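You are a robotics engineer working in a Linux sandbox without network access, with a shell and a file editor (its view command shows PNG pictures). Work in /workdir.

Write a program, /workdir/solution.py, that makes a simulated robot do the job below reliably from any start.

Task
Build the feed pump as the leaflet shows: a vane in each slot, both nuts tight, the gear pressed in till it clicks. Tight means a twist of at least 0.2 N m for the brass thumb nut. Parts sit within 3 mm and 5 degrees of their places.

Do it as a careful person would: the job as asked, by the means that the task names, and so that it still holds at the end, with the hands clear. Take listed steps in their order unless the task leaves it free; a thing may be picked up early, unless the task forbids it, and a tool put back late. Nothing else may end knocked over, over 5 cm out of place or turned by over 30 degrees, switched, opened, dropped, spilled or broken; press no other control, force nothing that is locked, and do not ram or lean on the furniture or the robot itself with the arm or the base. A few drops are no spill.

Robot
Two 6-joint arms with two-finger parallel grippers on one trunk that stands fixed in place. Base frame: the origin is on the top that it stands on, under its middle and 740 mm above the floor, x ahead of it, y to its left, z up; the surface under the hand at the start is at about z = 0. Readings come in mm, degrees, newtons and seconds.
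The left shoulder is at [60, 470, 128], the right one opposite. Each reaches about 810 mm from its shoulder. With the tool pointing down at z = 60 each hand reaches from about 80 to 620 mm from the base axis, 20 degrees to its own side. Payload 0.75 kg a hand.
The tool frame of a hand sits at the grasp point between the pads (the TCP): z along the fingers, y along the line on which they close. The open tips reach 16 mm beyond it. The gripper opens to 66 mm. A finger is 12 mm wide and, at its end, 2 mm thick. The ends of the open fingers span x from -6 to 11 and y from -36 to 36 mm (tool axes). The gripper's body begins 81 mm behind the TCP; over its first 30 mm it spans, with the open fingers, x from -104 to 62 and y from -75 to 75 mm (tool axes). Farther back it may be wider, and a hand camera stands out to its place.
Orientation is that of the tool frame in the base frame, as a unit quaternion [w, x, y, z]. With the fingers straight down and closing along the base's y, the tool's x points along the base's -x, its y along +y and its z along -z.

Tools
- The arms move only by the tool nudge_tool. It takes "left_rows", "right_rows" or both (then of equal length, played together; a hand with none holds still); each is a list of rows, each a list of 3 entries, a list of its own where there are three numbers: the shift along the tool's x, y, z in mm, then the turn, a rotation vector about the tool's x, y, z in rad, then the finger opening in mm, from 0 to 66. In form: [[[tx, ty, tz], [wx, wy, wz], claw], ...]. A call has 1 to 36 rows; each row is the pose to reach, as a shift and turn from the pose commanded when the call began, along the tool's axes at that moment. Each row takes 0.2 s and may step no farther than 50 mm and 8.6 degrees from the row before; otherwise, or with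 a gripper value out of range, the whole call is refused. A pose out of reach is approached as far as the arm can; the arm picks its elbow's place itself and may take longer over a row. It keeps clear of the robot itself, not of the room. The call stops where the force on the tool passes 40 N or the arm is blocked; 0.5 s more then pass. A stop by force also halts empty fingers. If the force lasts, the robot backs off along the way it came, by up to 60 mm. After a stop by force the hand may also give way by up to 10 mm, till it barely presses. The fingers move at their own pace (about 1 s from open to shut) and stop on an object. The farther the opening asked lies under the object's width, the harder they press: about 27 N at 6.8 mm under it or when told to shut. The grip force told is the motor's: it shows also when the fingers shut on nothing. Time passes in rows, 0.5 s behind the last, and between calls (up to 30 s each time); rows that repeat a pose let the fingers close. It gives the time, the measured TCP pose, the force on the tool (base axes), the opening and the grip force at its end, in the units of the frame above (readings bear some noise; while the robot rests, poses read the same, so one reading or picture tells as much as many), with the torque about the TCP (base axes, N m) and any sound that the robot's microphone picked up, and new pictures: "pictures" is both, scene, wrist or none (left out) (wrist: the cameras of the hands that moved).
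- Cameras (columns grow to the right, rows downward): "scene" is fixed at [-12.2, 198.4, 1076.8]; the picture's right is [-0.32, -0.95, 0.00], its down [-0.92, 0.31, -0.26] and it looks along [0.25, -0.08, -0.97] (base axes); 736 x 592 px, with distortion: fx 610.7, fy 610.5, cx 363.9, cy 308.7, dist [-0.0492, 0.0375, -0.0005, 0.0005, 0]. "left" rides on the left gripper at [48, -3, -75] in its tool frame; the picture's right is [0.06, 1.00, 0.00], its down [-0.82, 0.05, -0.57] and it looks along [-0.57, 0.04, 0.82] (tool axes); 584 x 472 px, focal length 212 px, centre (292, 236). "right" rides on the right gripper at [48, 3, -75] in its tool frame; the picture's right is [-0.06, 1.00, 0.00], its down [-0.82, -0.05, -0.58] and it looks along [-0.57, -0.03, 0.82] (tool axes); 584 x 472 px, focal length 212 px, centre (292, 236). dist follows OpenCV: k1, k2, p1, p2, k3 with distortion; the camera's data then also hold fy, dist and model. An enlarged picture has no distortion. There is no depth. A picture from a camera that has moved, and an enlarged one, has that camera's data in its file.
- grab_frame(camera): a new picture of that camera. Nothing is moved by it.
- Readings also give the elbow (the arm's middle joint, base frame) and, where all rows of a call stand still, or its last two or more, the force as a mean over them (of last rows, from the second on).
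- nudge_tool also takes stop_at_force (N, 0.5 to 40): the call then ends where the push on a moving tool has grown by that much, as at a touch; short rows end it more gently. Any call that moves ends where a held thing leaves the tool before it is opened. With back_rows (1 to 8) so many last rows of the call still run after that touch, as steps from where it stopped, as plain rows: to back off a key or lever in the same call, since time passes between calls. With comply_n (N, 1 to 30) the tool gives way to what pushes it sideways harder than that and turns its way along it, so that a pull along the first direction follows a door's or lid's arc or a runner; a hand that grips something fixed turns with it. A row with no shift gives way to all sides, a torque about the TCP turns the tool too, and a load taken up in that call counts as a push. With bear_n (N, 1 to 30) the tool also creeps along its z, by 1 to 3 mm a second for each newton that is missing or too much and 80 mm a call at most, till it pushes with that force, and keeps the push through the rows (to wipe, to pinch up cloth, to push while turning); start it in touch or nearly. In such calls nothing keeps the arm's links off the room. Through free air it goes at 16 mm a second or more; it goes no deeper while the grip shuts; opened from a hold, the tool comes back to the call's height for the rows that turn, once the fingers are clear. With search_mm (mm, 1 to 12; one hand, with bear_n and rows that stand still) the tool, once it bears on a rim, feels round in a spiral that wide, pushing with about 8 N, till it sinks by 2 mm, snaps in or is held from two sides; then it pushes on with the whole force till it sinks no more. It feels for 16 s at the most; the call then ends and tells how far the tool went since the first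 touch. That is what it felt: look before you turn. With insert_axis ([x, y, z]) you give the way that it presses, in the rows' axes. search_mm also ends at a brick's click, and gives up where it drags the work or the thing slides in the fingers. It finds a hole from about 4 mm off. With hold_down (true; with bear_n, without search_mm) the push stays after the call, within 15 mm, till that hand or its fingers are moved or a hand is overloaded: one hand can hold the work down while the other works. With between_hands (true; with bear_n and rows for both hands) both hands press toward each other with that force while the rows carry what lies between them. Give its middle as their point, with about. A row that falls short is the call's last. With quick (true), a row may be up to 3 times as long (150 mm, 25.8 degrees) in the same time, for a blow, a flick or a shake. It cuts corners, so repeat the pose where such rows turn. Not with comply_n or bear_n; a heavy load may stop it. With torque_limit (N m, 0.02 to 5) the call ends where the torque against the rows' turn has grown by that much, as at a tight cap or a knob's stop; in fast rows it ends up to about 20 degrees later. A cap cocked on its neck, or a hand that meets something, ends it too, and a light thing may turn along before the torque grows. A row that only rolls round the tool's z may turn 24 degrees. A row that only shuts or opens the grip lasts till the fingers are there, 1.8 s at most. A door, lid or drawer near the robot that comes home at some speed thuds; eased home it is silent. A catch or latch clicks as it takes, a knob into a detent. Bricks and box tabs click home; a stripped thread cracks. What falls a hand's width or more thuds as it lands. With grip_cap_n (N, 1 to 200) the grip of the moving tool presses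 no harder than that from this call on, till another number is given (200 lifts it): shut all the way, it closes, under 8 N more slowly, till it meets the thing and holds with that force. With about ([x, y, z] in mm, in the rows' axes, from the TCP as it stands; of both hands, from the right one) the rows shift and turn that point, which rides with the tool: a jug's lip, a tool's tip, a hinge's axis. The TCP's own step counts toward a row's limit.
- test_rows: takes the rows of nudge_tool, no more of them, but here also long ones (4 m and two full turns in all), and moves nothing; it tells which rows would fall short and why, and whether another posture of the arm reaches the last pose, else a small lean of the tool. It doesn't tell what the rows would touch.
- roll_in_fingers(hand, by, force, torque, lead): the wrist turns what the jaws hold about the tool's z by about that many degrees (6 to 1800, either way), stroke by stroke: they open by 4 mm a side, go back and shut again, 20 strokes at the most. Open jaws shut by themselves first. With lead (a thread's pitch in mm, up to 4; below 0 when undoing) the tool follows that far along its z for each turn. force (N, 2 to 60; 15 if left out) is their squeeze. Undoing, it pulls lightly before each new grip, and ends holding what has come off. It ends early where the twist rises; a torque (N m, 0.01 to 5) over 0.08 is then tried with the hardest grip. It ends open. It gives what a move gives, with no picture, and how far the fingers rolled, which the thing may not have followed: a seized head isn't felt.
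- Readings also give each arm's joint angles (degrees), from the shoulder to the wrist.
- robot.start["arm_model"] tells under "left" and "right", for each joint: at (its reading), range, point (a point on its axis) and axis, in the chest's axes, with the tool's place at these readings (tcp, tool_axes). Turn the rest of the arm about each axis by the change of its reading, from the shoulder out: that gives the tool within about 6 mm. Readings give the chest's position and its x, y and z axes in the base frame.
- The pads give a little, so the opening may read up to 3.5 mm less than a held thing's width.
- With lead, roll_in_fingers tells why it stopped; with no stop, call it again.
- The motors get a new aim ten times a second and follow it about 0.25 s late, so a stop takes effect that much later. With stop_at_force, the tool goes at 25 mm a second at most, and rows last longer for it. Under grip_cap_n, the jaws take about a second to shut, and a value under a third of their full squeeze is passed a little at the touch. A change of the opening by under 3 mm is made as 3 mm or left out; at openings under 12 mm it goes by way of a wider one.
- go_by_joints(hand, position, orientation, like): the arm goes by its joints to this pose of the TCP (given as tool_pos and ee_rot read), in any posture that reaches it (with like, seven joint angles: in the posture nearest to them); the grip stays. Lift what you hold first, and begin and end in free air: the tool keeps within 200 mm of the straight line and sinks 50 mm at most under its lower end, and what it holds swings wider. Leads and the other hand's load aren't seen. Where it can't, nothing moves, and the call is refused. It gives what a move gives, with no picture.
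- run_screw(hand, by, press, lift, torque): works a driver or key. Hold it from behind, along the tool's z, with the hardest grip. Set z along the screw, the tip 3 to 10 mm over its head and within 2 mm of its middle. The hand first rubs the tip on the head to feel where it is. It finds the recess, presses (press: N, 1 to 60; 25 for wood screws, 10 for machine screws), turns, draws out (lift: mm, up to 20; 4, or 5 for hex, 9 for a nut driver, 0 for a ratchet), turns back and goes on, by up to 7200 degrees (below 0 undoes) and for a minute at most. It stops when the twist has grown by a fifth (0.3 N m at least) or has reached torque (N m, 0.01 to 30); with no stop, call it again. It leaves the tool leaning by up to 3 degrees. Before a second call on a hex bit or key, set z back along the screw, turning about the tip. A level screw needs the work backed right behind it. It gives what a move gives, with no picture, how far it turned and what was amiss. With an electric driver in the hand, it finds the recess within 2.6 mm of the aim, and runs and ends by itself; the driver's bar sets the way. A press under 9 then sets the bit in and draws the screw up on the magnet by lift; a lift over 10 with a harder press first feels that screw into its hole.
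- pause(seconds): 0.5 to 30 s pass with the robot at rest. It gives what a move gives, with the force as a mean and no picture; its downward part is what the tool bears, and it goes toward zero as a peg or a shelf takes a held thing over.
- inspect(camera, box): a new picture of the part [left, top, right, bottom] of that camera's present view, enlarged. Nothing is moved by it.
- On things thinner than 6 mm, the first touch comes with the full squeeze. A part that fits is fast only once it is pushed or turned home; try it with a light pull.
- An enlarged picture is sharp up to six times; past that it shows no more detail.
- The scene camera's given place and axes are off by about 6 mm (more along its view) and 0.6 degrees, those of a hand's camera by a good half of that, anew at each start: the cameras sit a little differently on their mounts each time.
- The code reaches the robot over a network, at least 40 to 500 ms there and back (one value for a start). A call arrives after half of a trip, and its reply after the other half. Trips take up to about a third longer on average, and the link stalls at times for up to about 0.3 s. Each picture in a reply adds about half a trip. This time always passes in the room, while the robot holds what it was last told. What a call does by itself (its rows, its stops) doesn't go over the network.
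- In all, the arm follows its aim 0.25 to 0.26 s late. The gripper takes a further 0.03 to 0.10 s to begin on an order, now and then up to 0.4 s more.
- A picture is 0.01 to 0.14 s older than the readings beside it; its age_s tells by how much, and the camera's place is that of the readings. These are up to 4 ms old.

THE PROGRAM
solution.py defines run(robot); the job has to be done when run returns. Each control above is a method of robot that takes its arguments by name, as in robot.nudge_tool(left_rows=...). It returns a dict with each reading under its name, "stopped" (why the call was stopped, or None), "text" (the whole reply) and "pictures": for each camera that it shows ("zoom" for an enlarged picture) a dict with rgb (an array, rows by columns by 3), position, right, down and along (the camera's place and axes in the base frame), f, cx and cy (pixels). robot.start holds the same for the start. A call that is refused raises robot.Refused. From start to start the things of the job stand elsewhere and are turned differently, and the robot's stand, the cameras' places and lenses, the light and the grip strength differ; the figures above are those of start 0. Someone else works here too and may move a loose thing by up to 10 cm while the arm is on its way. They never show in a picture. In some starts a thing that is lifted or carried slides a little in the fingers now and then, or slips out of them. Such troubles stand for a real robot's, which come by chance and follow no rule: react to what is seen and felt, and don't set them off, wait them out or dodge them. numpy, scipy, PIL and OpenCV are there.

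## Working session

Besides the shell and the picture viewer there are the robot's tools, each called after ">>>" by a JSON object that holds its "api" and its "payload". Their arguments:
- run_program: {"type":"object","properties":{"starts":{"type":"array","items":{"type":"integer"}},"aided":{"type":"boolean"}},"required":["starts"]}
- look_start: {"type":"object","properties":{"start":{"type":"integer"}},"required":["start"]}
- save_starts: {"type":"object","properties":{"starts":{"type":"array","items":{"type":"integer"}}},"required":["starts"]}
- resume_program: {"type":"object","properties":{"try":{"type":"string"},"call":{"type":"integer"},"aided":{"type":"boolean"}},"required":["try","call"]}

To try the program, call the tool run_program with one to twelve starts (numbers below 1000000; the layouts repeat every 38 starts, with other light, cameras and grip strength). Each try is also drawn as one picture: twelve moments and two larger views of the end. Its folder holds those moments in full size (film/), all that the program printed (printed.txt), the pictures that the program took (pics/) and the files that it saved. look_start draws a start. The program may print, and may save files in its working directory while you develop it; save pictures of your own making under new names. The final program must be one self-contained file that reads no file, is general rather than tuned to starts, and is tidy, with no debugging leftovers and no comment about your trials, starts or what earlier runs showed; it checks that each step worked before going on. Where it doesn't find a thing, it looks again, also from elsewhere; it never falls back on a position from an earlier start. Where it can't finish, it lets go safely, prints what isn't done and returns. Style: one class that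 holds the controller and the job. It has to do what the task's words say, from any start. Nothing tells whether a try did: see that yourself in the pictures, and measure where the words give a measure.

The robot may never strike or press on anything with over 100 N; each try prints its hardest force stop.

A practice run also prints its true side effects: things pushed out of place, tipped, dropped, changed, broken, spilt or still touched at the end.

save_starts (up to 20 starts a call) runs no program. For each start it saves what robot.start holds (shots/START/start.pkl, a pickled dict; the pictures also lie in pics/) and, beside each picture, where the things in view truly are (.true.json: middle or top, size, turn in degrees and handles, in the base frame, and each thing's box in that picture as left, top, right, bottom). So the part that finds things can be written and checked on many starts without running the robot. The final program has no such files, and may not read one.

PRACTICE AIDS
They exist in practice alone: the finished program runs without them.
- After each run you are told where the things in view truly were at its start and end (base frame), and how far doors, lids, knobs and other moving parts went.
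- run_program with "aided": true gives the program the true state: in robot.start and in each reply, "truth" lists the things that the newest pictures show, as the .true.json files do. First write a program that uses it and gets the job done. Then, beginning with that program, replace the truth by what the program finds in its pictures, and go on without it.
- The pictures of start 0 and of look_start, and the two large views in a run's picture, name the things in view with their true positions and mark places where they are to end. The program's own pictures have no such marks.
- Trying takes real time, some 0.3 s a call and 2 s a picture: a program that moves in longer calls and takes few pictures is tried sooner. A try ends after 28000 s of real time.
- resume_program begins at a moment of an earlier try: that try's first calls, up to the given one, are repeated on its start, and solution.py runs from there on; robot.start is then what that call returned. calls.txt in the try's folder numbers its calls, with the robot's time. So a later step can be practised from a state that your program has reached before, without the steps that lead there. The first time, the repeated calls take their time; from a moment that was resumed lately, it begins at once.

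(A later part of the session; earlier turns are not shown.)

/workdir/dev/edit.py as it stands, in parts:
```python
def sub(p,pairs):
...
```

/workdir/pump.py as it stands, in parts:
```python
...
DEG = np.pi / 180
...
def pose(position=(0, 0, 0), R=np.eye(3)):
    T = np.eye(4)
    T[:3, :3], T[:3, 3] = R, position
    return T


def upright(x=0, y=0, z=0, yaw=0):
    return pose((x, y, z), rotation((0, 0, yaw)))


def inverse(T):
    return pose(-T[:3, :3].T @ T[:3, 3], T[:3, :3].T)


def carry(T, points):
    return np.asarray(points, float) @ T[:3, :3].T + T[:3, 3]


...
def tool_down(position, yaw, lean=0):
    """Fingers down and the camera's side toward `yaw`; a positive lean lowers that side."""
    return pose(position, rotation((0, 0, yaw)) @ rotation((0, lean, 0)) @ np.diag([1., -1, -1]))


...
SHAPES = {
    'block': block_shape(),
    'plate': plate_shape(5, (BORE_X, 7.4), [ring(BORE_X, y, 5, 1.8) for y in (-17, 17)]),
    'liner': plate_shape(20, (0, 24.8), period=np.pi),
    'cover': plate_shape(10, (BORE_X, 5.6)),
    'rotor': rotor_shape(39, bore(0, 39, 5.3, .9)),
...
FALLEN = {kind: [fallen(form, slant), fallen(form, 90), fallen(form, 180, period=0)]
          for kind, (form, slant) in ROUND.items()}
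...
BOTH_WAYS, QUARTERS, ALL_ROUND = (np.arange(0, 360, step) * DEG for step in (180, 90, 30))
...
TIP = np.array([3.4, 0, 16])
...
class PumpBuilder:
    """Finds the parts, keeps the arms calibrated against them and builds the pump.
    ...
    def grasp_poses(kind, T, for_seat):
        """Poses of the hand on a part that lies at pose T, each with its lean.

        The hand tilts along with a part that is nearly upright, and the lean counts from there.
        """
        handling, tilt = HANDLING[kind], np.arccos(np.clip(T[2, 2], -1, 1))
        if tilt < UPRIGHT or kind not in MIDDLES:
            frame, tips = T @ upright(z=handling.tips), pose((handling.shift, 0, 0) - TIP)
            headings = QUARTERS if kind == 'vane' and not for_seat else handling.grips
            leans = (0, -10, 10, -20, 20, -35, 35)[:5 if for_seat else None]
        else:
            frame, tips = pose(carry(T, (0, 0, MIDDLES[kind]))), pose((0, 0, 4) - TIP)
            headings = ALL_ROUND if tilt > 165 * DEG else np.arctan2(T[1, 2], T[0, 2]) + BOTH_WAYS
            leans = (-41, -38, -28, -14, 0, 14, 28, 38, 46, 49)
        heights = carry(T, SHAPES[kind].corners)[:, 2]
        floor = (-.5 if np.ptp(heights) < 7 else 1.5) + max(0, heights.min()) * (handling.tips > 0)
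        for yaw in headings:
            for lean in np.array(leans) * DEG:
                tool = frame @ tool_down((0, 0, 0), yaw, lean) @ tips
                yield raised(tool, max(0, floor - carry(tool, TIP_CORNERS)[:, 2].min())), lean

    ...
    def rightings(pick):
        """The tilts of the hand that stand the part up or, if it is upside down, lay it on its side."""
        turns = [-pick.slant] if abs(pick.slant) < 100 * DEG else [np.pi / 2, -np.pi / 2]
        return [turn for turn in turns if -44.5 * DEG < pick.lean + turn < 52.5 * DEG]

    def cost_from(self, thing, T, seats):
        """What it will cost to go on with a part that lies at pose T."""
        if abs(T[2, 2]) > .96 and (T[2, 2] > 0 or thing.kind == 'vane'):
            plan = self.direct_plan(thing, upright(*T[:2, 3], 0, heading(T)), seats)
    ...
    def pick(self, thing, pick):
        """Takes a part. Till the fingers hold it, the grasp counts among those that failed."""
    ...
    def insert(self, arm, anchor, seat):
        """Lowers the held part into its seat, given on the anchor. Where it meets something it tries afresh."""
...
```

```bash
cd /workdir; cat dev/exp_toss.py; echo ------; cat dev/exp_drop.py; echo ------; cat dev/dbg.py; echo -----; cat dev/exp_full.py; cat dev/build.sh
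```

```text
import sys; sys.path.insert(0,'/workdir/dev')
from dbg import *
class Tosser(Debug):
    """Practice only: collects pictures of fallen parts."""
    def where(s,kind,near):
        s.robot.grab_frame(camera='scene')
        c=[t for t in s.robot.truth or [] if KIND.get(t['name'])==kind]
        others=[s.place_of(t)[:2,3] for t in s.standing() if t.kind==kind]
        c=[t for t in c if all(np.linalg.norm(o-t['centre'][:2])>20 for o in others)]
        if not c: return near,None
        t=min(c,key=lambda t:np.linalg.norm(near[:2]-t['centre'][:2])); return np.array(t['centre'],float),t
    def toss(s,thing):
        s.costs={}; rng=s.rng
        picks=s.picks(thing,s.place_of(thing))
        if not picks: s.forget(thing); raise Trouble('no pick')
        good=[p for p in picks if p.cost<picks[0].cost+5]
        pick=good[rng.integers(len(good))]; arm=pick.arm
        s.pick(thing,pick)
        spots=s.free_spots(thing,arm,110)[:4]; spot=spots[rng.integers(len(spots))]
        Ts=[tool_down(spot+(0,0,rng.uniform(55,130)),rng.uniform(0,6.28),rng.uniform(-40,45)*DEG) for _ in range(30)]
        Ts=[T for T in Ts if s.pose_cost(arm,T,60,thing,25)<12]
        if not Ts: raise Trouble('no toss')
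        s.travel(arm,Ts[0]); s.let_go(arm,12); s.forget(thing,spot); s.withdraw(arm); s.park(arm)
        near,t=s.where(thing.kind,spot); s.say('TOSSED',thing.kind,t and (t['centre'],t['tilt']))
        s.look(thing,near)
    def look(s,thing,near):
        for shift in (1,-1,0):
            for arm,st in s.lookouts_over(near+np.r_[s.rng.normal(0,35,2),0],shift)[:1]:
                if s.reach_lookout(arm,st):
                    s.forget(thing,near); s.scan(arm,True); s.say('LOOKED',thing.found and fname(thing.kind,thing.form))
def run(robot):
    b=Tosser(robot); b.rng=np.random.default_rng(int(abs(robot.start['left_tool_pos'][0]*1000)))
    try:
        b.note(b.reply); b.survey(); fails=Counter()
        while time.time()-T0<1700:
            c=[t for t in b.things if t.kind in('nut','gear','rotor') and fails[id(t)]<3]
            if not c: break
            t=c[b.rng.integers(len(c))]
            try:
                b.attempt(b.ready)
                if not t.found: b.look(t,b.where(t.kind,t.last_seen)[0])
                if not t.found or not b.attempt(b.toss,t): fails[id(t)]+=1
            except LookupError: break
    except Exception: log(traceback.format_exc()); raise
    b.say('END')
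------
import sys; sys.path.insert(0,'/workdir/dev')
from dbg import *
class Dropper(Debug):
    """Practice only: lets carried parts fall, to exercise the recovery."""
    limit=2700
    def __init__(s,robot):
        super().__init__(robot)
        s.rng=np.random.default_rng(int(abs(robot.start['left_tool_pos'][0]*1000+robot.start['pictures']['left']['f']*1e4)))
        s.drops={}; s.drop_in=s.drop_at=None
    def pick(s,thing,pick):
        s.drop_in=s.drop_at=None
        super().pick(thing,pick)
        if s.drops.get(thing.kind,0)<(2 if thing.kind=='nut' else 1) and s.rng.random()<{'vane':.2,'nut':.6,'gear':.8,'rotor':.5}.get(thing.kind,.25):
            if s.rng.random()<.5: s.drop_in=int(s.rng.integers(4,13))
            else: s.drop_at=s.rng.uniform(10,90)
    def play(s,arm,aims,**k):
        if arm.held is not None and s.drop_at is not None:
            near=[np.linalg.norm((s.true_chain(arm,a)[0]@arm.grip)[:2,3]-s.place_of(s.block)[:2,3])<s.drop_at for a in aims]
            if any(near): s.drop_in,s.drop_at=near.index(True)+1,None
        if arm.held is not None and s.drop_in is not None:
            if s.drop_in<len(aims):
                n,s.drop_in=s.drop_in,None; s.drops[arm.held.kind]=s.drops.get(arm.held.kind,0)+1
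                if n: super().play(arm,aims[:n],**k)
                s.say('DROP',arm.held.kind,(s.tool(arm)@arm.grip)[:3,3].round(),carry(inverse(s.place_of(s.block)),(s.tool(arm)@arm.grip)[:3,3]).round())
                w=s.width(arm)
                s.robot.nudge_tool(**{arm.hand+'_rows':[[[0,0,0],[0,0,0],min(66,w+5)]]*2})
                return super().play(arm,[arm.aim]*5,**k)
            s.drop_in-=len(aims)
        return super().play(arm,aims,**k)
def run(robot):
    b=Dropper(robot)
    try: b.build()
    except Exception: log(traceback.format_exc()); raise
    b.say('END')
------
import sys,os,pickle,time,numpy as np,cv2,traceback
sys.path.insert(0,'/workdir')
import pump
from pump import *
np.set_printoptions(suppress=True,linewidth=220,precision=2)
KIND={'feed pump block':'block','bronze wear plate':'plate','pump liner':'liner','pump cover':'cover','pump rotor':'rotor','pump vane':'vane','brass thumb nut':'nut','drive gear':'gear'}
LOG=[None]; NFIT=[0]; FITS=[]; T0=time.time()
def log(*a):
    if LOG[0] is None: LOG[0]=open('log.txt','w')
    print(*a,file=LOG[0]); LOG[0].flush()
def d6(v): return np.r_[v[:3],v[3:]/DEG]
def fname(kind,form): return kind+('' if form is SHAPES[kind] else '@' if form.askew else '~%d'%[f is form for f in FALLEN[kind]].index(True))
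def allforms(): return [f for k in SHAPES for f in [SHAPES[k]]+FALLEN.get(k,[])]
_fit=pump.best_fit
def fit_hook(view,form,starts,spread,*a,**k):
    f=_fit(view,form,starts,spread,*a,**k); FITS.append((view,form,starts,f)); return f
pump.best_fit=fit_hook
def draw(view,fits,tag,form=None):
    im=view.rgb.copy(); c=cv2.morphologyEx(view.free,cv2.MORPH_GRADIENT,np.ones((2,2),np.uint8))>0; im[c]=(0,128,255)
    for f in fits:
        if f.seen:
            P=carry(f.pose,visible_edges(form or f.form,f.pose,view.camera[:3,3])[:,:3]); P=P[in_sight(view,P)]
            for p in project(view,P)[0]: cv2.circle(im,(int(p[0]*16),int(p[1]*16)),14,(0,255,0),-1,cv2.LINE_AA,4)
    NFIT[0]+=1; cv2.imwrite(f'f{NFIT[0]:03d}_{tag}.jpg',im[...,::-1],[1,85]); return f'#{NFIT[0]}'
def flush_fits(tag):
    if not FITS: return ''
    view,form,start,f=max(FITS,key=lambda x:x[3].score*x[3].seen**.5); sc='/'.join(f'{x[3].score:.2f}' for x in FITS); FITS.clear()
    return f'{draw(view,[f],tag,form)} score {sc} seen {f.seen:.2f}'
class Link:
    def __init__(s,robot): s._r=robot; s.n=0; s.start=robot.start; s.Refused=robot.Refused; s.truth=robot.start.get('truth')
    def __getattr__(s,k):
        f=getattr(s._r,k)
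        def g(**kw):
            s.n+=1; r=f(**kw)
            if r.get('truth'): s.truth=r['truth']
            if r.get('stopped'): log('   STOP',s.n,k,r['stopped'])
            for l in r.get('text','').split('\n'):
                if 'heard' in l: log('   HEARD',s.n,k,l)
            return r
        return g
class Debug(PumpBuilder):
    def __init__(s,robot):
        super().__init__(Link(robot))
    def say(s,*a): log(f'[{s.robot.n} t{s.reply["t"]:.0f} r{time.time()-T0:.0f}]',*a)
    def calibrate_camera(s,arm):
        ok=super().calibrate_camera(arm); s.say('mount',arm.hand,ok,d6(difference(CAMERA_MOUNTS[arm.hand],arm.mount))); return ok
    def absorb(s,arm,thing,fit):
        s.inn=d6(difference(s.place_of(thing),fit.pose)); return super().absorb(arm,thing,fit)
    def twist(s,arm,opening,angle):
        r=super().twist(arm,opening,angle)
        if angle>=0: s.say('   twist',opening,round(angle/DEG),r,'w',s.width(arm),'g',s.reply[arm.hand+'_grasp_force'])
        return r
    def dip(s,arm,entry):
        r=super().dip(arm,entry); T=s.tool(arm); d=carry(T,arm.grip[:3,3])-carry(entry,arm.grip[:3,3]); u=np.array([T[0,0],T[1,0]]); u/=np.linalg.norm(u)
        s.say('DIP',arm.held.kind,bool(r),np.array([d[:2]@u,d[0]*u[1]-d[1]*u[0],d[2]]),'r',round(s.bearing(arm,T[:3,3])[1]),arm.hand[0],'out',round(float(np.cos(s.bearing(arm,T[:3,3])[0]-heading(T))),2)); return r
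    def measure(s,arm,thing,*a,**k):
        FITS.clear(); s.inn=None; ok=super().measure(arm,thing,*a,**k); x=s.state[thing.slot]
        s.say('sight',arm.hand[0],fname(thing.kind,thing.form),bool(ok),flush_fits(thing.kind),'inn',s.inn,'at',np.r_[x[:3],x[3]/DEG].round(1)); return ok
    def sight_held(s,arm,*a,**k):
        FITS.clear(); g=arm.grip; fs=[]; fit0=pump.fit_shape
        def hook(view,form,start,*a,**k):
            f=fit0(view,form,start,*a,**k); fs.append((view,f)); return f
        pump.fit_shape=hook
        try: super().sight_held(arm,*a,**k)
        finally: pump.fit_shape=fit0
        view,f=min(fs,key=lambda x:np.abs(x[1].pose-s.tool(arm)@arm.grip).max())
        s.say('held',arm.held.kind,arm.grip is not g,draw(view,[f],'held',arm.held.form),'score','/'.join(f'{x[1].score:.2f}' for x in fs),'ref' if a else '','change',d6(difference(g,arm.grip)),'w',s.width(arm))
    def settle(s,arm,target,point=TIP,*a,**k):
        n=s.robot.n; e0=d6(s.miss(arm,target,point)[0]); ok=super().settle(arm,target,point,*a,**k)
        s.say('settle',ok,s.robot.n-n,e0[:3],'->',d6(s.miss(arm,target,point)[0])); return ok
    def find_parts(s,arm,view,forms,known):
        r=super().find_parts(arm,view,forms,known); FITS.clear()
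        if forms: s.say('finds',arm.hand[0],draw(view,r,'scan'),[f'{fname(f.kind,f.form)} {f.score:.2f} a{f.around:.2f}' for f in r])
        return r
    def identify(s,arm,find,*a):
        FITS.clear(); seen=s.tool(arm)@arm.mount@find.local; spread=s.unknown_spread(arm); r=super().identify(arm,find,*a); fs=[x[3] for x in FITS]; b=max(fs,key=likelihood)
        if s.robot.truth is not None: s.keep('id',FITS[0][0],seen=seen,spread=spread,kind=find.kind,form=[f is find.form for f in allforms()].index(True),fallen_too=a[0],result=r and fname(r.kind,r.form))
        s.say('  ident',find.kind,'->',r and fname(r.kind,r.form),draw(FITS[0][0],[b],'id'),[f'{fname(f.kind,f.form)} {f.score:.2f}/{f.weakest:.2f}' for f in sorted(fs,key=likelihood)[::-1][:3]],f'seen {b.seen:.2f}',b.pose[:3,3].round()); FITS.clear(); return r
    def keep(s,tag,v,**k):
        pickle.dump(dict(png=cv2.imencode('.png',v.rgb)[1],f=v.f,centre=v.centre,camera=v.camera,free=np.packbits(v.free),truth=s.robot.truth,**k),open(f'{tag}_{s.robot.n:04d}.pkl','wb'))
    def scan_askew(s,arm,thing):
        t0=time.time(); FITS.clear(); n=s.robot.n; super().scan_askew(arm,thing); fs=sorted([x[3] for x in FITS if hasattr(x[3],'kind')],key=likelihood)[::-1]
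        s.keep('askew',FITS[-1][0],kind=thing.kind,last=thing.last_seen,solids=[(t.kind,[f is t.form for f in allforms()+[t.form]].index(True),s.place_of(t)) for t in s.standing() if t is not thing])
        s.say('ASKEW',thing.kind,thing.found,draw(FITS[-1][0],fs[:2],'askew'),[f'{fname(f.kind,f.form)} {f.score:.2f}/{f.weakest:.2f}/{f.seen:.2f} {f.pose[:3,3].round()} {np.arccos(f.pose[2,2])/DEG:.0f}' for f in fs[:3]],f'{time.time()-t0:.0f}s'); FITS.clear()
    def enter(s,arm,fit):
        n=len(s.missing()); s.inn=None; r=super().enter(arm,fit); s.say('  enter',fit.kind,r,'new' if len(s.missing())<n else 'old',s.inn); return r
    def chart(s):
        super().chart(); im=np.full(MAP.shape,255,np.uint8); im[s.room.clutter<0]=150; im[s.room.tall<0]=(200,80,80)
        for t in s.standing(): im[gap_to(t.form,s.place_of(t),MAP+(0,0,s.place_of(t)[2,3]+t.form.top-2))<1]=(0,0,200)
        cv2.imwrite('map.png',np.rot90(im[::-1],1)[:, :][::1])
    def plan(s,things,seats):
        t0=time.time(); p,t=super().plan(things,seats); k=p.pick
        s.say('PLAN',fname(t.kind,t.form),k.arm.hand,f'cost {p.cost:.1f} pick {k.cost:.1f} lean {k.lean/DEG:.0f} open {k.opening:.0f}','from',s.place_of(t)[:3,3].round(),'direct' if p.spot is None else ('spot',p.spot[:3,3].round(),p.spot[2,2].round(2)),f'{time.time()-t0:.1f}s'); return p,t
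    def play(s,arm,aims,**k):
        rec=dict(n=s.robot.n,hand=arm.hand,q0=arm.joints.copy(),aim0=arm.aim.copy(),aims=np.array(aims),held=arm.held and arm.held.kind,goal=getattr(s,'goal',None),free=getattr(s,'free',None),drift=arm.drift.copy(),t0=s.reply['t']); s.goal=None
        try: return super().play(arm,aims,**k)
        finally:
            rec.update(q1=arm.joints.copy(),f=s.reply[arm.hand+'_ft_force'],tq=s.reply[arm.hand+'_wrist_torque'],stop=s.reply['stopped'],t1=s.reply['t'],pos=s.reply[arm.hand+'_tool_pos'])
            with open('plays.pkl','ab') as f: pickle.dump(rec,f)
    def drive(s,arm,stations,*a,**k):
        s.goal=np.array(stations[-1]); s.free=k.get('free',True); return super().drive(arm,stations,*a,**k)
    def lower(s,arm,target,force,within,swing=None):
        n=s.robot.n; g=s.lag(arm,target); r=super().lower(arm,target,force,within,swing)
        s.say('   lower',bool(r),s.robot.n-n,f'{g:.1f} ->',d6(s.miss(arm,target,TIP)[0])[:3].round(1),s.reply[arm.hand+'_ft_force'],'swing' if swing is not None else ''); return r
    def set_fingers(s,arm,opening,**k):
        r=super().set_fingers(arm,opening,**k)
        if opening==0: s.say('closed',s.width(arm))
        return r
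    def is_seated(s,arm,thing,*a):
        r=super().is_seated(arm,thing,*a); s.say('seated',thing.kind,r); return r
    def attempt(s,step,*d):
        if step.__name__=='ready': s.count=getattr(s,'count',0)+1; s.checkpoint(f'{s.count:02d}')
        elif step.__name__!='travel': s.say('STEP',step.__name__,*[x for x in d if isinstance(x,str)])
        if time.time()-T0>getattr(s,'limit',3000) and step.__name__=='ready': raise LookupError('the practice time is over')
        def wrapped_step(*d):
            try: return step(*d)
            except Exception as e: s.say('TROUBLE',repr(e)); raise
        return super().attempt(wrapped_step,*d)
    def survey(s):
        super().survey(); n=layout_of(s); s.say('RESULT layout',n,s.compare(n))
    def checkpoint(s,name):
        d={k:v for k,v in s.__dict__.items() if k!='robot'}; d['reply']={k:v for k,v in s.reply.items() if k!='pictures'}
        idx=[[f is t.form for f in allforms()+[t.form]].index(True) for t in s.things]
        pickle.dump((s.robot.n,NFIT[0],idx,d),open(f'cp_{name}.pkl','wb')); s.say('CHECKPOINT',name)
    def restore(s,path):
        s.robot.n,NFIT[0],idx,d=pickle.load(open(path,'rb')); s.__dict__.update(d)
        for t,i in zip(s.things,idx): t.form=(allforms()+[t.form])[i]
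        for a in s.arms: a.__dict__.setdefault('failures',[])
    @classmethod
    def resumed(c,robot,path):
        s=c.__new__(c); s.robot=Link(robot); s.restore(path); return s
    def get(s,kind,i=0): return [t for t in s.things if t.kind==kind][i]
    def snap(s,arm,tag,points=None):
        v=s.photograph(arm,points); cv2.imwrite(f's_{tag}.jpg',v.rgb[...,::-1],[1,90])
    def true_things(s,*kinds):
        s.robot.grab_frame(camera='scene')
        for t in s.robot.truth or []:
            if KIND.get(t['name']) in kinds: s.say('   TRUE',KIND[t['name']],t['centre'],t['yaw'],'tilt',t['tilt'],t['foot_top_z'])
    def compare(s,layout):
        import json,glob
        truth={}
        for f in glob.glob(f'/workdir/shots/{layout}/pics/*.true.json'):
            for t in json.load(open(f))['things']:
                if t['name'] in KIND: truth[t['name'],tuple(t['centre'])]=t
        out=[]; errs=[]
        for t in truth.values():
            c=[(np.linalg.norm(s.state[x.slot[:2]]-t['centre'][:2]),i) for i,x in enumerate(s.things) if x.kind==KIND[t['name']] and x.found]
            d,i=min(c) if c else (999,0)
            if d>25: out.append(f"MISS {KIND[t['name']]} {t['centre']} {d:.0f}"); continue
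            x=s.things[i]; errs.append(d); dy=wrapped(s.state[x.slot[3]]-t['yaw']*DEG,x.form.period) if x.form.period else 0
            if (abs(dy)>8*DEG and t['tilt']<10) or (x.form is not SHAPES[x.kind])!=(t['tilt']>10): out.append(f"POSE {x.kind} {t['centre']} {dy/DEG:.0f} tilt {t['tilt']}")
        return f'err {np.mean(errs):.1f} {np.max(errs):.1f} '+'; '.join(out)
def layout_of(b):
    import json,glob
    best=[]
    for n in range(38):
        tr=[t for f in glob.glob(f'/workdir/shots/{n}/pics/*.true.json') for t in json.load(open(f))['things'] if t['name'] in KIND]
        best.append((sum(min([np.linalg.norm(b.state[x.slot[:2]]-t['centre'][:2]) for t in tr if KIND[t['name']]==x.kind]+[80]) for x in b.standing()),n))
    return min(best)[1]
-----
import sys; sys.path.insert(0,'/workdir/dev')
from dbg import *
def run(robot):
    b=Debug(robot)
    try: b.build()
    except Exception: log(traceback.format_exc()); raise
    b.say('END')
#!/bin/bash
cd /workdir; cat src/[a-z]_*.py > pump.py
```

```bash
cd /workdir; cat > /tmp/e1.py <<'EOF'
import sys; sys.path.insert(0,'dev')
from edit import sub
sub('src/e_plan.py',[
("np.arctan2(T[1, 2], T[0, 2]) + BOTH_WAYS","np.arctan2(T[1, 2], T[0, 2]) + QUARTERS"),
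("""        heights = carry(T, SHAPES[kind].corners)[:, 2]
        floor = (-.5 if np.ptp(heights) < 7 else 1.5) + max(0, heights.min()) * (handling.tips > 0)
        for yaw in headings:
            for lean in np.array(leans) * DEG:
                tool = frame @ tool_down((0, 0, 0), yaw, lean) @ tips
""","""        corners = carry(T, SHAPES[kind].corners)
        floor = (-.5 if np.ptp(corners[:, 2]) < 7 else 1.5) + max(0, corners[:, 2].min()) * (handling.tips > 0)
        for yaw in headings:
            for lean in np.array(leans) * DEG:
                tool = frame @ tool_down((0, 0, 0), yaw, lean) @ tips
                across = carry(inverse(tool), corners)[:, 1]
                tool = tool @ pose((0, (across.min() + across.max()) / 2, 0))
"""),
("""        \"\"\"The tilts of the hand that stand the part up or, if it is upside down, lay it on its side.\"\"\"
        turns = [-pick.slant] if abs(pick.slant) < 100 * DEG else [np.pi / 2, -np.pi / 2]
        return [turn for turn in turns if -44.5 * DEG < pick.lean + turn < 52.5 * DEG]
""","""        \"\"\"The tilts of the hand that stand the part up or, if it is upside down, lay it on its side.

        There are none for a part that is held by its ends.
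        \"\"\"
        turns = [-pick.slant] if abs(pick.slant) < 100 * DEG else [np.pi / 2, -np.pi / 2]
        return [turn for turn in turns if -44.5 * DEG < pick.lean + turn < 52.5 * DEG and abs(pick.grip[1, 2]) < .5]
"""),
])
EOF
python /tmp/e1.py; bash dev/build.sh; python - <<'EOF'
import sys; sys.path.insert(0,'/workdir')
from pump import *
np.set_printoptions(suppress=True,precision=2,linewidth=200)
for kind in ('nut','gear','rotor','vane'):
    for i,f in enumerate([SHAPES[kind]]+FALLEN[kind]):
        T=upright(300,0,0,.3)@f.rest
        out=[]
        for tool,lean in PumpBuilder.grasp_poses(kind,T,False):
            if lean==0:
                g=inverse(tool)@T
                c=carry(g,SHAPES[kind].corners)
                out.append((round(np.ptp(c[:,1]),1),round(c[:,1].min()+c[:,1].max(),1),round(g[1,2],2),round(carry(tool,TIP)[2],1)))
        print(kind,i-1,[tuple(float(x) for x in o) for o in out[:4]])
EOF
```

```text
nut -1 [(26.0, 0.0, 0.0, 4.0), (25.9, 0.0, 0.0, 4.0), (25.9, 0.0, 0.0, 4.0), (26.0, 0.0, 0.0, 4.0)]
nut 0 [(26.0, 0.0, -0.0, 9.0), (24.7, -0.0, 0.72, 9.0), (26.0, -0.0, 0.0, 9.0), (24.7, -0.0, -0.72, 9.0)]
nut 1 [(26.0, 0.0, -0.0, 8.3), (14.0, 0.0, 1.0, 8.3), (26.0, -0.0, 0.0, 8.3), (14.0, -0.0, -1.0, 8.3)]
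nut 2 [(26.0, -0.0, -0.0, 2.5), (25.9, 0.0, 0.0, 2.5), (25.8, 0.0, 0.0, 2.5), (26.0, 0.0, 0.0, 2.5)]
gear -1 [(35.0, 0.0, 0.0, 31.0), (34.8, 0.0, 0.0, 31.0), (34.8, 0.0, 0.0, 31.0), (35.0, 0.0, 0.0, 31.0)]
gear 0 [(35.0, 0.0, -0.0, 14.5), (46.6, 0.0, 0.91, 14.5), (35.0, 0.0, 0.0, 14.5), (46.6, -0.0, -0.91, 14.5)]
gear 1 [(35.0, 0.0, -0.0, 12.8), (41.0, -0.0, 1.0, 12.8), (35.0, 0.0, 0.0, 12.8), (41.0, -0.0, -1.0, 12.8)]
gear 2 [(35.0, 0.0, -0.0, 4.0), (34.9, 0.0, 0.0, 4.0), (34.8, 0.0, 0.0, 4.0), (35.0, 0.0, 0.0, 4.0)]
rotor -1 [(41.5, 0.0, 0.0, 29.0), (41.5, 0.0, 0.0, 29.0), (41.5, 0.0, 0.0, 29.0), (41.5, 0.0, 0.0, 29.0)]
rotor 0 [(42.0, -0.0, 0.0, 18.8), (47.2, 0.0, 0.82, 18.8), (42.0, -0.0, 0.0, 18.8), (47.2, -0.0, -0.82, 18.8)]
rotor 1 [(42.0, -0.0, -0.0, 16.8), (38.0, -0.0, 1.0, 16.8), (42.0, 0.0, 0.0, 16.8), (38.0, -0.0, -1.0, 16.8)]
rotor 2 [(42.0, 0.0, -0.0, 4.5), (41.8, 0.0, 0.0, 4.5), (41.7, 0.0, 0.0, 4.5), (42.0, 0.0, 0.0, 4.5)]
vane -1 [(4.7, 0.0, 0.0, 11.5), (11.7, 0.0, 0.0, 11.5), (4.7, 0.0, 0.0, 11.5), (11.7, 0.0, 0.0, 11.5)]
vane 0 [(4.7, 0.0, -0.0, 1.9), (18.9, 0.0, 1.0, 1.9), (4.7, 0.0, 0.0, 1.9), (18.9, 0.0, -1.0, 1.9)]
vane 1 [(11.7, 0.0, -0.0, -0.5), (18.9, -0.0, 1.0, -0.5), (11.7, 0.0, 0.0, -0.5), (18.9, 0.0, -1.0, -0.5)]
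```

```bash
cd /workdir; cat dev/t_plan.py | head -60; python dev/names.py pump dbg | grep -v -E "top|unused local"; awk 'length>120' pump.py; cp dev/exp_toss.py solution.py
```

```text
"""plans the whole job on the true layouts"""
import sys,json,glob; sys.path.insert(0,'/workdir/dev'); from dbg import *
from multiprocessing import Pool
def setup(n):
    st=pickle.load(open(f'/workdir/shots/{n}/start.pkl','rb')); b=PumpBuilder(Record(start=st)); tr={}
    for f in glob.glob(f'/workdir/shots/{n}/pics/*.true.json'):
        for t in json.load(open(f))['things']: tr[t['name'],tuple(t['centre'])]=t
    clutter=np.zeros(MAP.shape[:2],bool); tall=MAP[...,0]>700
    for t in tr.values():
        T=upright(*t['centre'][:2],0,t['yaw']*DEG)
        if t['name'] in KIND:
            th=[x for x in b.missing() if x.kind==KIND[t['name']]][0]; th.found=True
            if t['tilt']>10: th.form=FALLEN['vane'][1]; T=T@upright(yaw=np.pi/2)
            b.put(th,raised(T,t['foot_top_z'][0])@th.form.rest,1,1)
        else:
            m=(np.abs(carry(inverse(T),MAP)[...,:2])<np.array(t['size'][:2])/2).all(-1); clutter|=m
            if t['name']=='leaflet': tall|=m
    b.room=Record(clutter=distance_map(clutter|tall),tall=distance_map(tall)); return b
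def one(n):
    b=setup(n); out=[]; t0=time.time()
    for kind in KIT[1:]:
        s=''
        for k in range(5):
            loose=[t for t in b.standing() if t.kind==kind and t.base is None]
            if not loose: s='-'; break
            try: p,t=b.plan(loose,b.seats(kind))
            except Trouble: s+='FAIL'; break
            s+=f'{p.pick.arm.hand[0]}{p.pick.cost:.0f}'+(f'/{p.pick.lean/DEG:.0f}°' if p.pick.lean else '')
            if p.spot is None:
                s+=f'+{p.cost-p.pick.cost:.0f}'; t.base=b.block; b.put(t,inverse(b.place_of(b.block))@b.place_of(p.anchor)@p.seat,1,1); break
            t.moves+=1; s+=f'>({p.spot[0,3]:.0f},{p.spot[1,3]:.0f})'
            if abs(p.spot[2,2])>.9: t.form=SHAPES[kind]; b.put(t,upright(*p.spot[:2,3],0,heading(p.spot)),1,1)
            else: b.put(t,upright(*p.spot[:2,3],0,np.arctan2(p.spot[1,2],p.spot[0,2]))@t.form.rest,1,1)
        out.append(kind[0].upper()+':'+s)
    return f'{n} {time.time()-t0:.0f}s '+' '.join(out)
if __name__=='__main__':
    cv2.setNumThreads(1)
    for r in Pool(2).imap(one,[int(a) for a in sys.argv[1:]] or range(38)): print(r,flush=True)
```

>>> {"api": "run_program", "payload": {"starts": [207,208,211,218,209,214], "aided": true}}

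```text
start 207: the program ran to its end; ended at 1419 s after 798 calls; force stops 0; side effects: vp nut0 on the floor; picture: runs/048_start207/film.png
truly, at the start (base frame, mm): feed pump block middle [190.0, 36.0, 41.0], turned 103.0 degrees; bronze wear plate middle [412.0, 308.0, 15.0], turned -75.0 degrees; pump liner middle [280.0, 281.0, 10.0], turned -93.0 degrees; pump rotor middle [290.0, 96.0, 20.0], turned -53.0 degrees; pump vane middle [417.0, 141.0, 10.0], turned -153.0 degrees; pump vane middle [375.0, 128.0, 10.0], turned -139.0 degrees; pump vane middle [280.0, -213.0, 10.0], turned 129.0 degrees; pump vane middle [418.0, 97.0, 10.0], turned 66.0 degrees; pump cover middle [124.0, 221.0, 5.0], turned 147.0 degrees; brass thumb nut middle [328.0, 15.0, 8.0], turned -3.0 degrees; brass thumb nut middle [67.0, -58.0, 8.0], turned 71.0 degrees; drive gear middle [301.0, 175.0, 21.0], turned -28.0 degrees; shaft rack middle [370.0, -100.0, 13.0], turned -90.0 degrees; vane rack middle [290.0, -100.0, 6.0], turned -90.0 degrees; plate rest middle [412.0, 308.0, 6.0], turned -75.0 degrees; leaflet middle [613.0, 183.0, 133.0], turned -100.0 degrees
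truly, at the end (base frame, mm): feed pump block middle [190.0, 36.0, 41.0], turned 103.0 degrees; bronze wear plate middle [412.0, 308.0, 15.0], turned -75.0 degrees; pump liner middle [280.0, 281.0, 10.0], turned -93.0 degrees; pump rotor middle [487.0, 522.0, 21.0], turned 117.0 degrees; pump vane middle [417.0, 141.0, 10.0], turned -153.0 degrees; pump vane middle [375.0, 128.0, 10.0], turned -139.0 degrees; pump vane middle [280.0, -213.0, 10.0], turned 129.0 degrees; pump vane middle [418.0, 97.0, 10.0], turned 66.0 degrees; pump cover middle [124.0, 221.0, 5.0], turned 147.0 degrees; brass thumb nut middle [696.0, 1678.0, -732.0], turned 111.0 degrees; brass thumb nut middle [324.0, 460.0, 8.0], turned -52.0 degrees; drive gear middle [303.0, 491.0, 17.0], turned 112.0 degrees; plate rest middle [412.0, 308.0, 6.0], turned -75.0 degrees; scrap tray middle [275.0, -515.0, 13.0], turned -90.0 degrees; sooty nozzle middle [275.0, -700.0, 121.0], turned -90.0 degrees; leaflet middle [613.0, 183.0, 133.0], turned -100.0 degrees
Setback: the rotor slipped out
Setback: the fingers did not get hold of the gear
Setback: the fingers did not get hold of the gear
Setback: the fingers did not get hold of the gear
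Setback: the fingers did not get hold of the rotor
Setback: the fingers did not get hold of the rotor

start 208: the program ran to its end; ended at 2650 s after 1337 calls; force stops 0; side effects: none; picture: runs/048_start208/film.png
truly, at the start (base frame, mm): feed pump block middle [271.0, 39.0, 41.0], turned 74.0 degrees; bronze wear plate middle [407.0, 199.0, 15.0], turned -73.0 degrees; pump liner middle [286.0, 263.0, 10.0], turned -33.0 degrees; pump rotor middle [76.0, -163.0, 20.0], turned -123.0 degrees; pump vane middle [247.0, -88.0, 10.0], turned 41.0 degrees; pump vane middle [388.0, 84.0, 10.0], turned 103.0 degrees; pump vane middle [361.0, -3.0, 10.0], turned 104.0 degrees; pump vane middle [483.0, -33.0, 10.0], turned -7.0 degrees; pump cover middle [145.0, 296.0, 5.0], turned 132.0 degrees; brass thumb nut middle [344.0, -321.0, 8.0], turned -51.0 degrees; brass thumb nut middle [397.0, 23.0, 8.0], turned 10.0 degrees; drive gear middle [144.0, -138.0, 21.0], turned -78.0 degrees; shaft rack middle [370.0, -150.0, 13.0], turned -90.0 degrees; vane rack middle [290.0, -150.0, 6.0], turned -90.0 degrees; plate rest middle [407.0, 199.0, 6.0], turned -73.0 degrees; leaflet middle [619.0, 118.0, 133.0], turned -85.0 degrees
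truly, at the end (base frame, mm): feed pump block middle [271.0, 39.0, 41.0], turned 74.0 degrees; bronze wear plate middle [408.0, 199.0, 15.0], turned -73.0 degrees; pump liner middle [286.0, 263.0, 10.0], turned -33.0 degrees; pump rotor middle [151.0, 54.0, 17.0], turned -42.0 degrees; pump vane middle [247.0, -88.0, 10.0], turned 41.0 degrees; pump vane middle [388.0, 84.0, 10.0], turned 103.0 degrees; pump vane middle [361.0, -3.0, 10.0], turned 104.0 degrees; pump vane middle [483.0, -33.0, 10.0], turned -7.0 degrees; pump cover middle [145.0, 296.0, 5.0], turned 132.0 degrees; brass thumb nut middle [47.0, 198.0, 13.0], turned 31.0 degrees; brass thumb nut middle [392.0, 376.0, 8.0], turned -134.0 degrees; drive gear middle [462.0, 493.0, 17.0], turned 38.0 degrees; scrap tray middle [275.0, -565.0, 13.0], turned -90.0 degrees; plate rest middle [407.0, 199.0, 6.0], turned -73.0 degrees; leaflet middle [619.0, 118.0, 133.0], turned -85.0 degrees; vane rack middle [290.0, -150.0, 6.0], turned -90.0 degrees
Setback: no toss
Setback: the fingers did not get hold of the rotor
Setback: the fingers did not get hold of the rotor
Setback: the fingers did not get hold of the rotor
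Setback: the fingers did not get hold of the gear
Setback: the fingers did not get hold of the gear
Setback: the fingers did not get hold of the gear

start 211: the program ran to its end; ended at 1339 s after 817 calls; force stops 0; side effects: vp nut0 is still touched; picture: runs/048_start211/film.png
truly, at the start (base frame, mm): feed pump block middle [248.0, 341.0, 41.0], turned 52.0 degrees; bronze wear plate middle [429.0, 390.0, 15.0], turned -122.0 degrees; pump liner middle [401.0, 252.0, 10.0], turned -58.0 degrees; pump rotor middle [159.0, -10.0, 20.0], turned 69.0 degrees; pump vane middle [358.0, -84.0, 10.0], turned -79.0 degrees; pump vane middle [331.0, -114.0, 10.0], turned 75.0 degrees; pump vane middle [460.0, 122.0, 10.0], turned -31.0 degrees; pump cover middle [314.0, 536.0, 5.0], turned 150.0 degrees; brass thumb nut middle [119.0, 146.0, 8.0], turned 74.0 degrees; brass thumb nut middle [41.0, 153.0, 8.0], turned -67.0 degrees; drive gear middle [225.0, -44.0, 21.0], turned -142.0 degrees; sooty nozzle middle [275.0, -550.0, 121.0], turned -90.0 degrees; leaflet middle [569.0, -550.0, 133.0], turned -90.0 degrees; scrap tray middle [275.0, -365.0, 13.0], turned -90.0 degrees; new nozzle middle [275.0, -700.0, 27.0], turned -90.0 degrees; plate rest middle [429.0, 390.0, 6.0], turned -122.0 degrees
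truly, at the end (base frame, mm): feed pump block middle [248.0, 341.0, 41.0], turned 52.0 degrees; bronze wear plate middle [429.0, 390.0, 15.0], turned -122.0 degrees; pump liner middle [401.0, 252.0, 10.0], turned -58.0 degrees; pump rotor middle [365.0, 490.0, 25.0], turned -157.0 degrees; pump vane middle [358.0, -84.0, 10.0], turned -79.0 degrees; pump vane middle [331.0, -114.0, 10.0], turned 75.0 degrees; pump vane middle [460.0, 122.0, 10.0], turned -31.0 degrees; pump cover middle [312.0, 535.0, 5.0], turned 148.0 degrees; brass thumb nut middle [-53.0, 29.0, 13.0], turned 67.0 degrees; brass thumb nut middle [-54.0, 293.0, 8.0], turned -96.0 degrees; drive gear middle [201.0, 71.0, 13.0], turned -49.0 degrees; sooty nozzle middle [275.0, -550.0, 121.0], turned -90.0 degrees; scrap tray middle [275.0, -365.0, 13.0], turned -90.0 degrees; leaflet middle [569.0, -550.0, 133.0], turned -90.0 degrees; vane rack middle [290.0, 50.0, 6.0], turned -90.0 degrees; new nozzle middle [275.0, -700.0, 27.0], turned -90.0 degrees
Setback: the fingers did not get hold of the nut
Setback: the fingers did not get hold of the nut
Setback: the gear slipped out
Setback: the fingers did not get hold of the nut
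Setback: the gear slipped out
Setback: the fingers did not get hold of the gear
Setback: the fingers did not get hold of the nut
Setback: the fingers did not get hold of the nut
Setback: the fingers did not get hold of the nut

start 218: the program ran to its end; ended at 2209 s after 1253 calls; force stops 0; side effects: none; picture: runs/048_start218/film.png
truly, at the start (base frame, mm): feed pump block middle [352.0, 85.0, 41.0], turned 176.0 degrees; bronze wear plate middle [374.0, 332.0, 15.0], turned -77.0 degrees; pump liner middle [151.0, 187.0, 10.0], turned -153.0 degrees; pump rotor middle [219.0, -107.0, 20.0], turned -55.0 degrees; pump vane middle [449.0, -12.0, 10.0], turned 13.0 degrees; pump vane middle [40.0, -68.0, 10.0], turned 128.0 degrees; pump vane middle [306.0, 20.0, 10.0], turned -118.0 degrees; pump vane middle [229.0, -13.0, 10.0], turned 111.0 degrees; pump cover middle [252.0, 422.0, 5.0], turned 134.0 degrees; brass thumb nut middle [90.0, 1.0, 8.0], turned 16.0 degrees; brass thumb nut middle [448.0, -58.0, 8.0], turned 142.0 degrees; drive gear middle [155.0, 101.0, 21.0], turned -103.0 degrees; shaft rack middle [370.0, -100.0, 13.0], turned -90.0 degrees; vane rack middle [290.0, -100.0, 6.0], turned -90.0 degrees; plate rest middle [374.0, 332.0, 6.0], turned -77.0 degrees; leaflet middle [611.0, 12.0, 133.0], turned -95.0 degrees
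truly, at the end (base frame, mm): feed pump block middle [352.0, 85.0, 41.0], turned 176.0 degrees; bronze wear plate middle [374.0, 332.0, 15.0], turned -77.0 degrees; pump liner middle [151.0, 187.0, 10.0], turned -153.0 degrees; pump rotor middle [104.0, 51.0, 17.0], turned -16.0 degrees; pump vane middle [449.0, -12.0, 10.0], turned 13.0 degrees; pump vane middle [40.0, -68.0, 10.0], turned 128.0 degrees; pump vane middle [306.0, 20.0, 10.0], turned -118.0 degrees; pump vane middle [230.0, -13.0, 10.0], turned 113.0 degrees; pump cover middle [252.0, 422.0, 5.0], turned 134.0 degrees; brass thumb nut middle [446.0, 355.0, 8.0], turned -168.0 degrees; brass thumb nut middle [360.0, 565.0, 8.0], turned -125.0 degrees; drive gear middle [567.0, 559.0, 13.0], turned -125.0 degrees; scrap tray middle [275.0, -515.0, 13.0], turned -90.0 degrees; plate rest middle [374.0, 332.0, 6.0], turned -77.0 degrees; sooty nozzle middle [275.0, -700.0, 121.0], turned -90.0 degrees; leaflet middle [611.0, 12.0, 133.0], turned -95.0 degrees
Setback: no toss
Setback: the fingers did not get hold of the rotor
Setback: the fingers did not get hold of the rotor
Setback: the nut is not where it was
Setback: the gear is not where it was
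Setback: the gear is not where it was
Setback: the fingers did not get hold of the nut
Setback: the fingers did not get hold of the rotor
Setback: the fingers did not get hold of the gear

start 209: the program ran to its end; ended at 2444 s after 1354 calls; force stops 0; side effects: none; picture: runs/048_start209/film.png
truly, at the start (base frame, mm): feed pump block middle [332.0, 38.0, 41.0], turned 124.0 degrees; bronze wear plate middle [459.0, 225.0, 15.0], turned -105.0 degrees; pump liner middle [288.0, 291.0, 10.0], turned -117.0 degrees; pump rotor middle [148.0, -3.0, 20.0], turned -94.0 degrees; pump vane middle [179.0, -58.0, 10.0], turned -61.0 degrees; pump vane middle [442.0, 105.0, 10.0], turned -72.0 degrees; pump vane middle [472.0, -73.0, 10.0], turned -135.0 degrees; pump vane middle [431.0, 19.0, 10.0], turned 147.0 degrees; pump cover middle [121.0, 308.0, 5.0], turned 55.0 degrees; brass thumb nut middle [137.0, -291.0, 8.0], turned 170.0 degrees; brass thumb nut middle [261.0, -320.0, 8.0], turned 21.0 degrees; drive gear middle [448.0, -127.0, 21.0], turned 49.0 degrees; shaft rack middle [370.0, -150.0, 13.0], turned -90.0 degrees; vane rack middle [290.0, -150.0, 6.0], turned -90.0 degrees; plate rest middle [459.0, 225.0, 6.0], turned -105.0 degrees; leaflet middle [627.0, 36.0, 133.0], turned -94.0 degrees
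truly, at the end (base frame, mm): feed pump block middle [332.0, 38.0, 41.0], turned 124.0 degrees; bronze wear plate middle [459.0, 225.0, 15.0], turned -105.0 degrees; pump liner middle [288.0, 291.0, 10.0], turned -117.0 degrees; pump rotor middle [114.0, 153.0, 17.0], turned -74.0 degrees; pump vane middle [179.0, -58.0, 10.0], turned -61.0 degrees; pump vane middle [442.0, 105.0, 10.0], turned -72.0 degrees; pump vane middle [472.0, -73.0, 10.0], turned -135.0 degrees; pump vane middle [431.0, 19.0, 10.0], turned 147.0 degrees; pump cover middle [121.0, 309.0, 5.0], turned 55.0 degrees; brass thumb nut middle [302.0, 488.0, 8.0], turned 147.0 degrees; brass thumb nut middle [480.0, 367.0, 8.0], turned -29.0 degrees; drive gear middle [191.0, 52.0, 13.0], turned -54.0 degrees; scrap tray middle [275.0, -565.0, 13.0], turned -90.0 degrees; plate rest middle [459.0, 225.0, 6.0], turned -105.0 degrees; sooty nozzle middle [275.0, -750.0, 121.0], turned -90.0 degrees; leaflet middle [627.0, 36.0, 133.0], turned -94.0 degrees
Setback: no toss
Setback: the fingers did not get hold of the rotor
Setback: the gear is not where it was
Setback: the rotor slipped out
Setback: the gear slipped out
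Setback: the fingers did not get hold of the rotor
Setback: the nut slipped out
Setback: the nut slipped out
Setback: the nut slipped out

start 214: the program ran to its end; ended at 1875 s after 1089 calls; force stops 0; side effects: vp nut0 on the floor; picture: runs/048_start214/film.png
truly, at the start (base frame, mm): feed pump block middle [335.0, 131.0, 41.0], turned 127.0 degrees; bronze wear plate middle [360.0, 294.0, 15.0], turned -109.0 degrees; pump liner middle [224.0, 363.0, 10.0], turned -121.0 degrees; pump rotor middle [166.0, -175.0, 20.0], turned 106.0 degrees; pump vane middle [341.0, 0.0, 10.0], turned 142.0 degrees; pump vane middle [214.0, 120.0, 10.0], turned -89.0 degrees; pump vane middle [296.0, 7.0, 10.0], turned 103.0 degrees; pump vane middle [434.0, -161.0, 10.0], turned 58.0 degrees; pump cover middle [151.0, 240.0, 5.0], turned -147.0 degrees; brass thumb nut middle [175.0, 11.0, 8.0], turned -43.0 degrees; brass thumb nut middle [552.0, -112.0, 8.0], turned 116.0 degrees; drive gear middle [116.0, -8.0, 21.0], turned 33.0 degrees; shaft rack middle [370.0, -100.0, 13.0], turned -90.0 degrees; vane rack middle [290.0, -100.0, 6.0], turned -90.0 degrees; plate rest middle [360.0, 294.0, 6.0], turned -109.0 degrees; leaflet middle [561.0, 198.0, 133.0], turned -93.0 degrees
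truly, at the end (base frame, mm): feed pump block middle [335.0, 131.0, 41.0], turned 127.0 degrees; bronze wear plate middle [360.0, 294.0, 15.0], turned -109.0 degrees; pump liner middle [224.0, 363.0, 10.0], turned -121.0 degrees; pump rotor middle [378.0, 490.0, 21.0], turned -62.0 degrees; pump vane middle [341.0, 0.0, 10.0], turned 142.0 degrees; pump vane middle [214.0, 120.0, 10.0], turned -89.0 degrees; pump vane middle [296.0, 7.0, 10.0], turned 103.0 degrees; pump vane middle [434.0, -161.0, 10.0], turned 58.0 degrees; pump cover middle [151.0, 240.0, 5.0], turned -147.0 degrees; brass thumb nut middle [593.0, 717.0, 8.0], turned 134.0 degrees; drive gear middle [156.0, -91.0, 13.0], turned 91.0 degrees; scrap tray middle [275.0, -515.0, 13.0], turned -90.0 degrees; sooty nozzle middle [275.0, -700.0, 121.0], turned -90.0 degrees; leaflet middle [569.0, -700.0, 133.0], turned -90.0 degrees; plate rest middle [360.0, 294.0, 6.0], turned -109.0 degrees
Setback: no toss
Setback: no toss
Setback: no toss
Setback: the fingers did not get hold of the gear
Setback: the fingers did not get hold of the gear
Setback: no toss
Setback: the fingers did not get hold of the nut
Setback: the fingers did not get hold of the rotor
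Setback: the fingers did not get hold of the rotor
```

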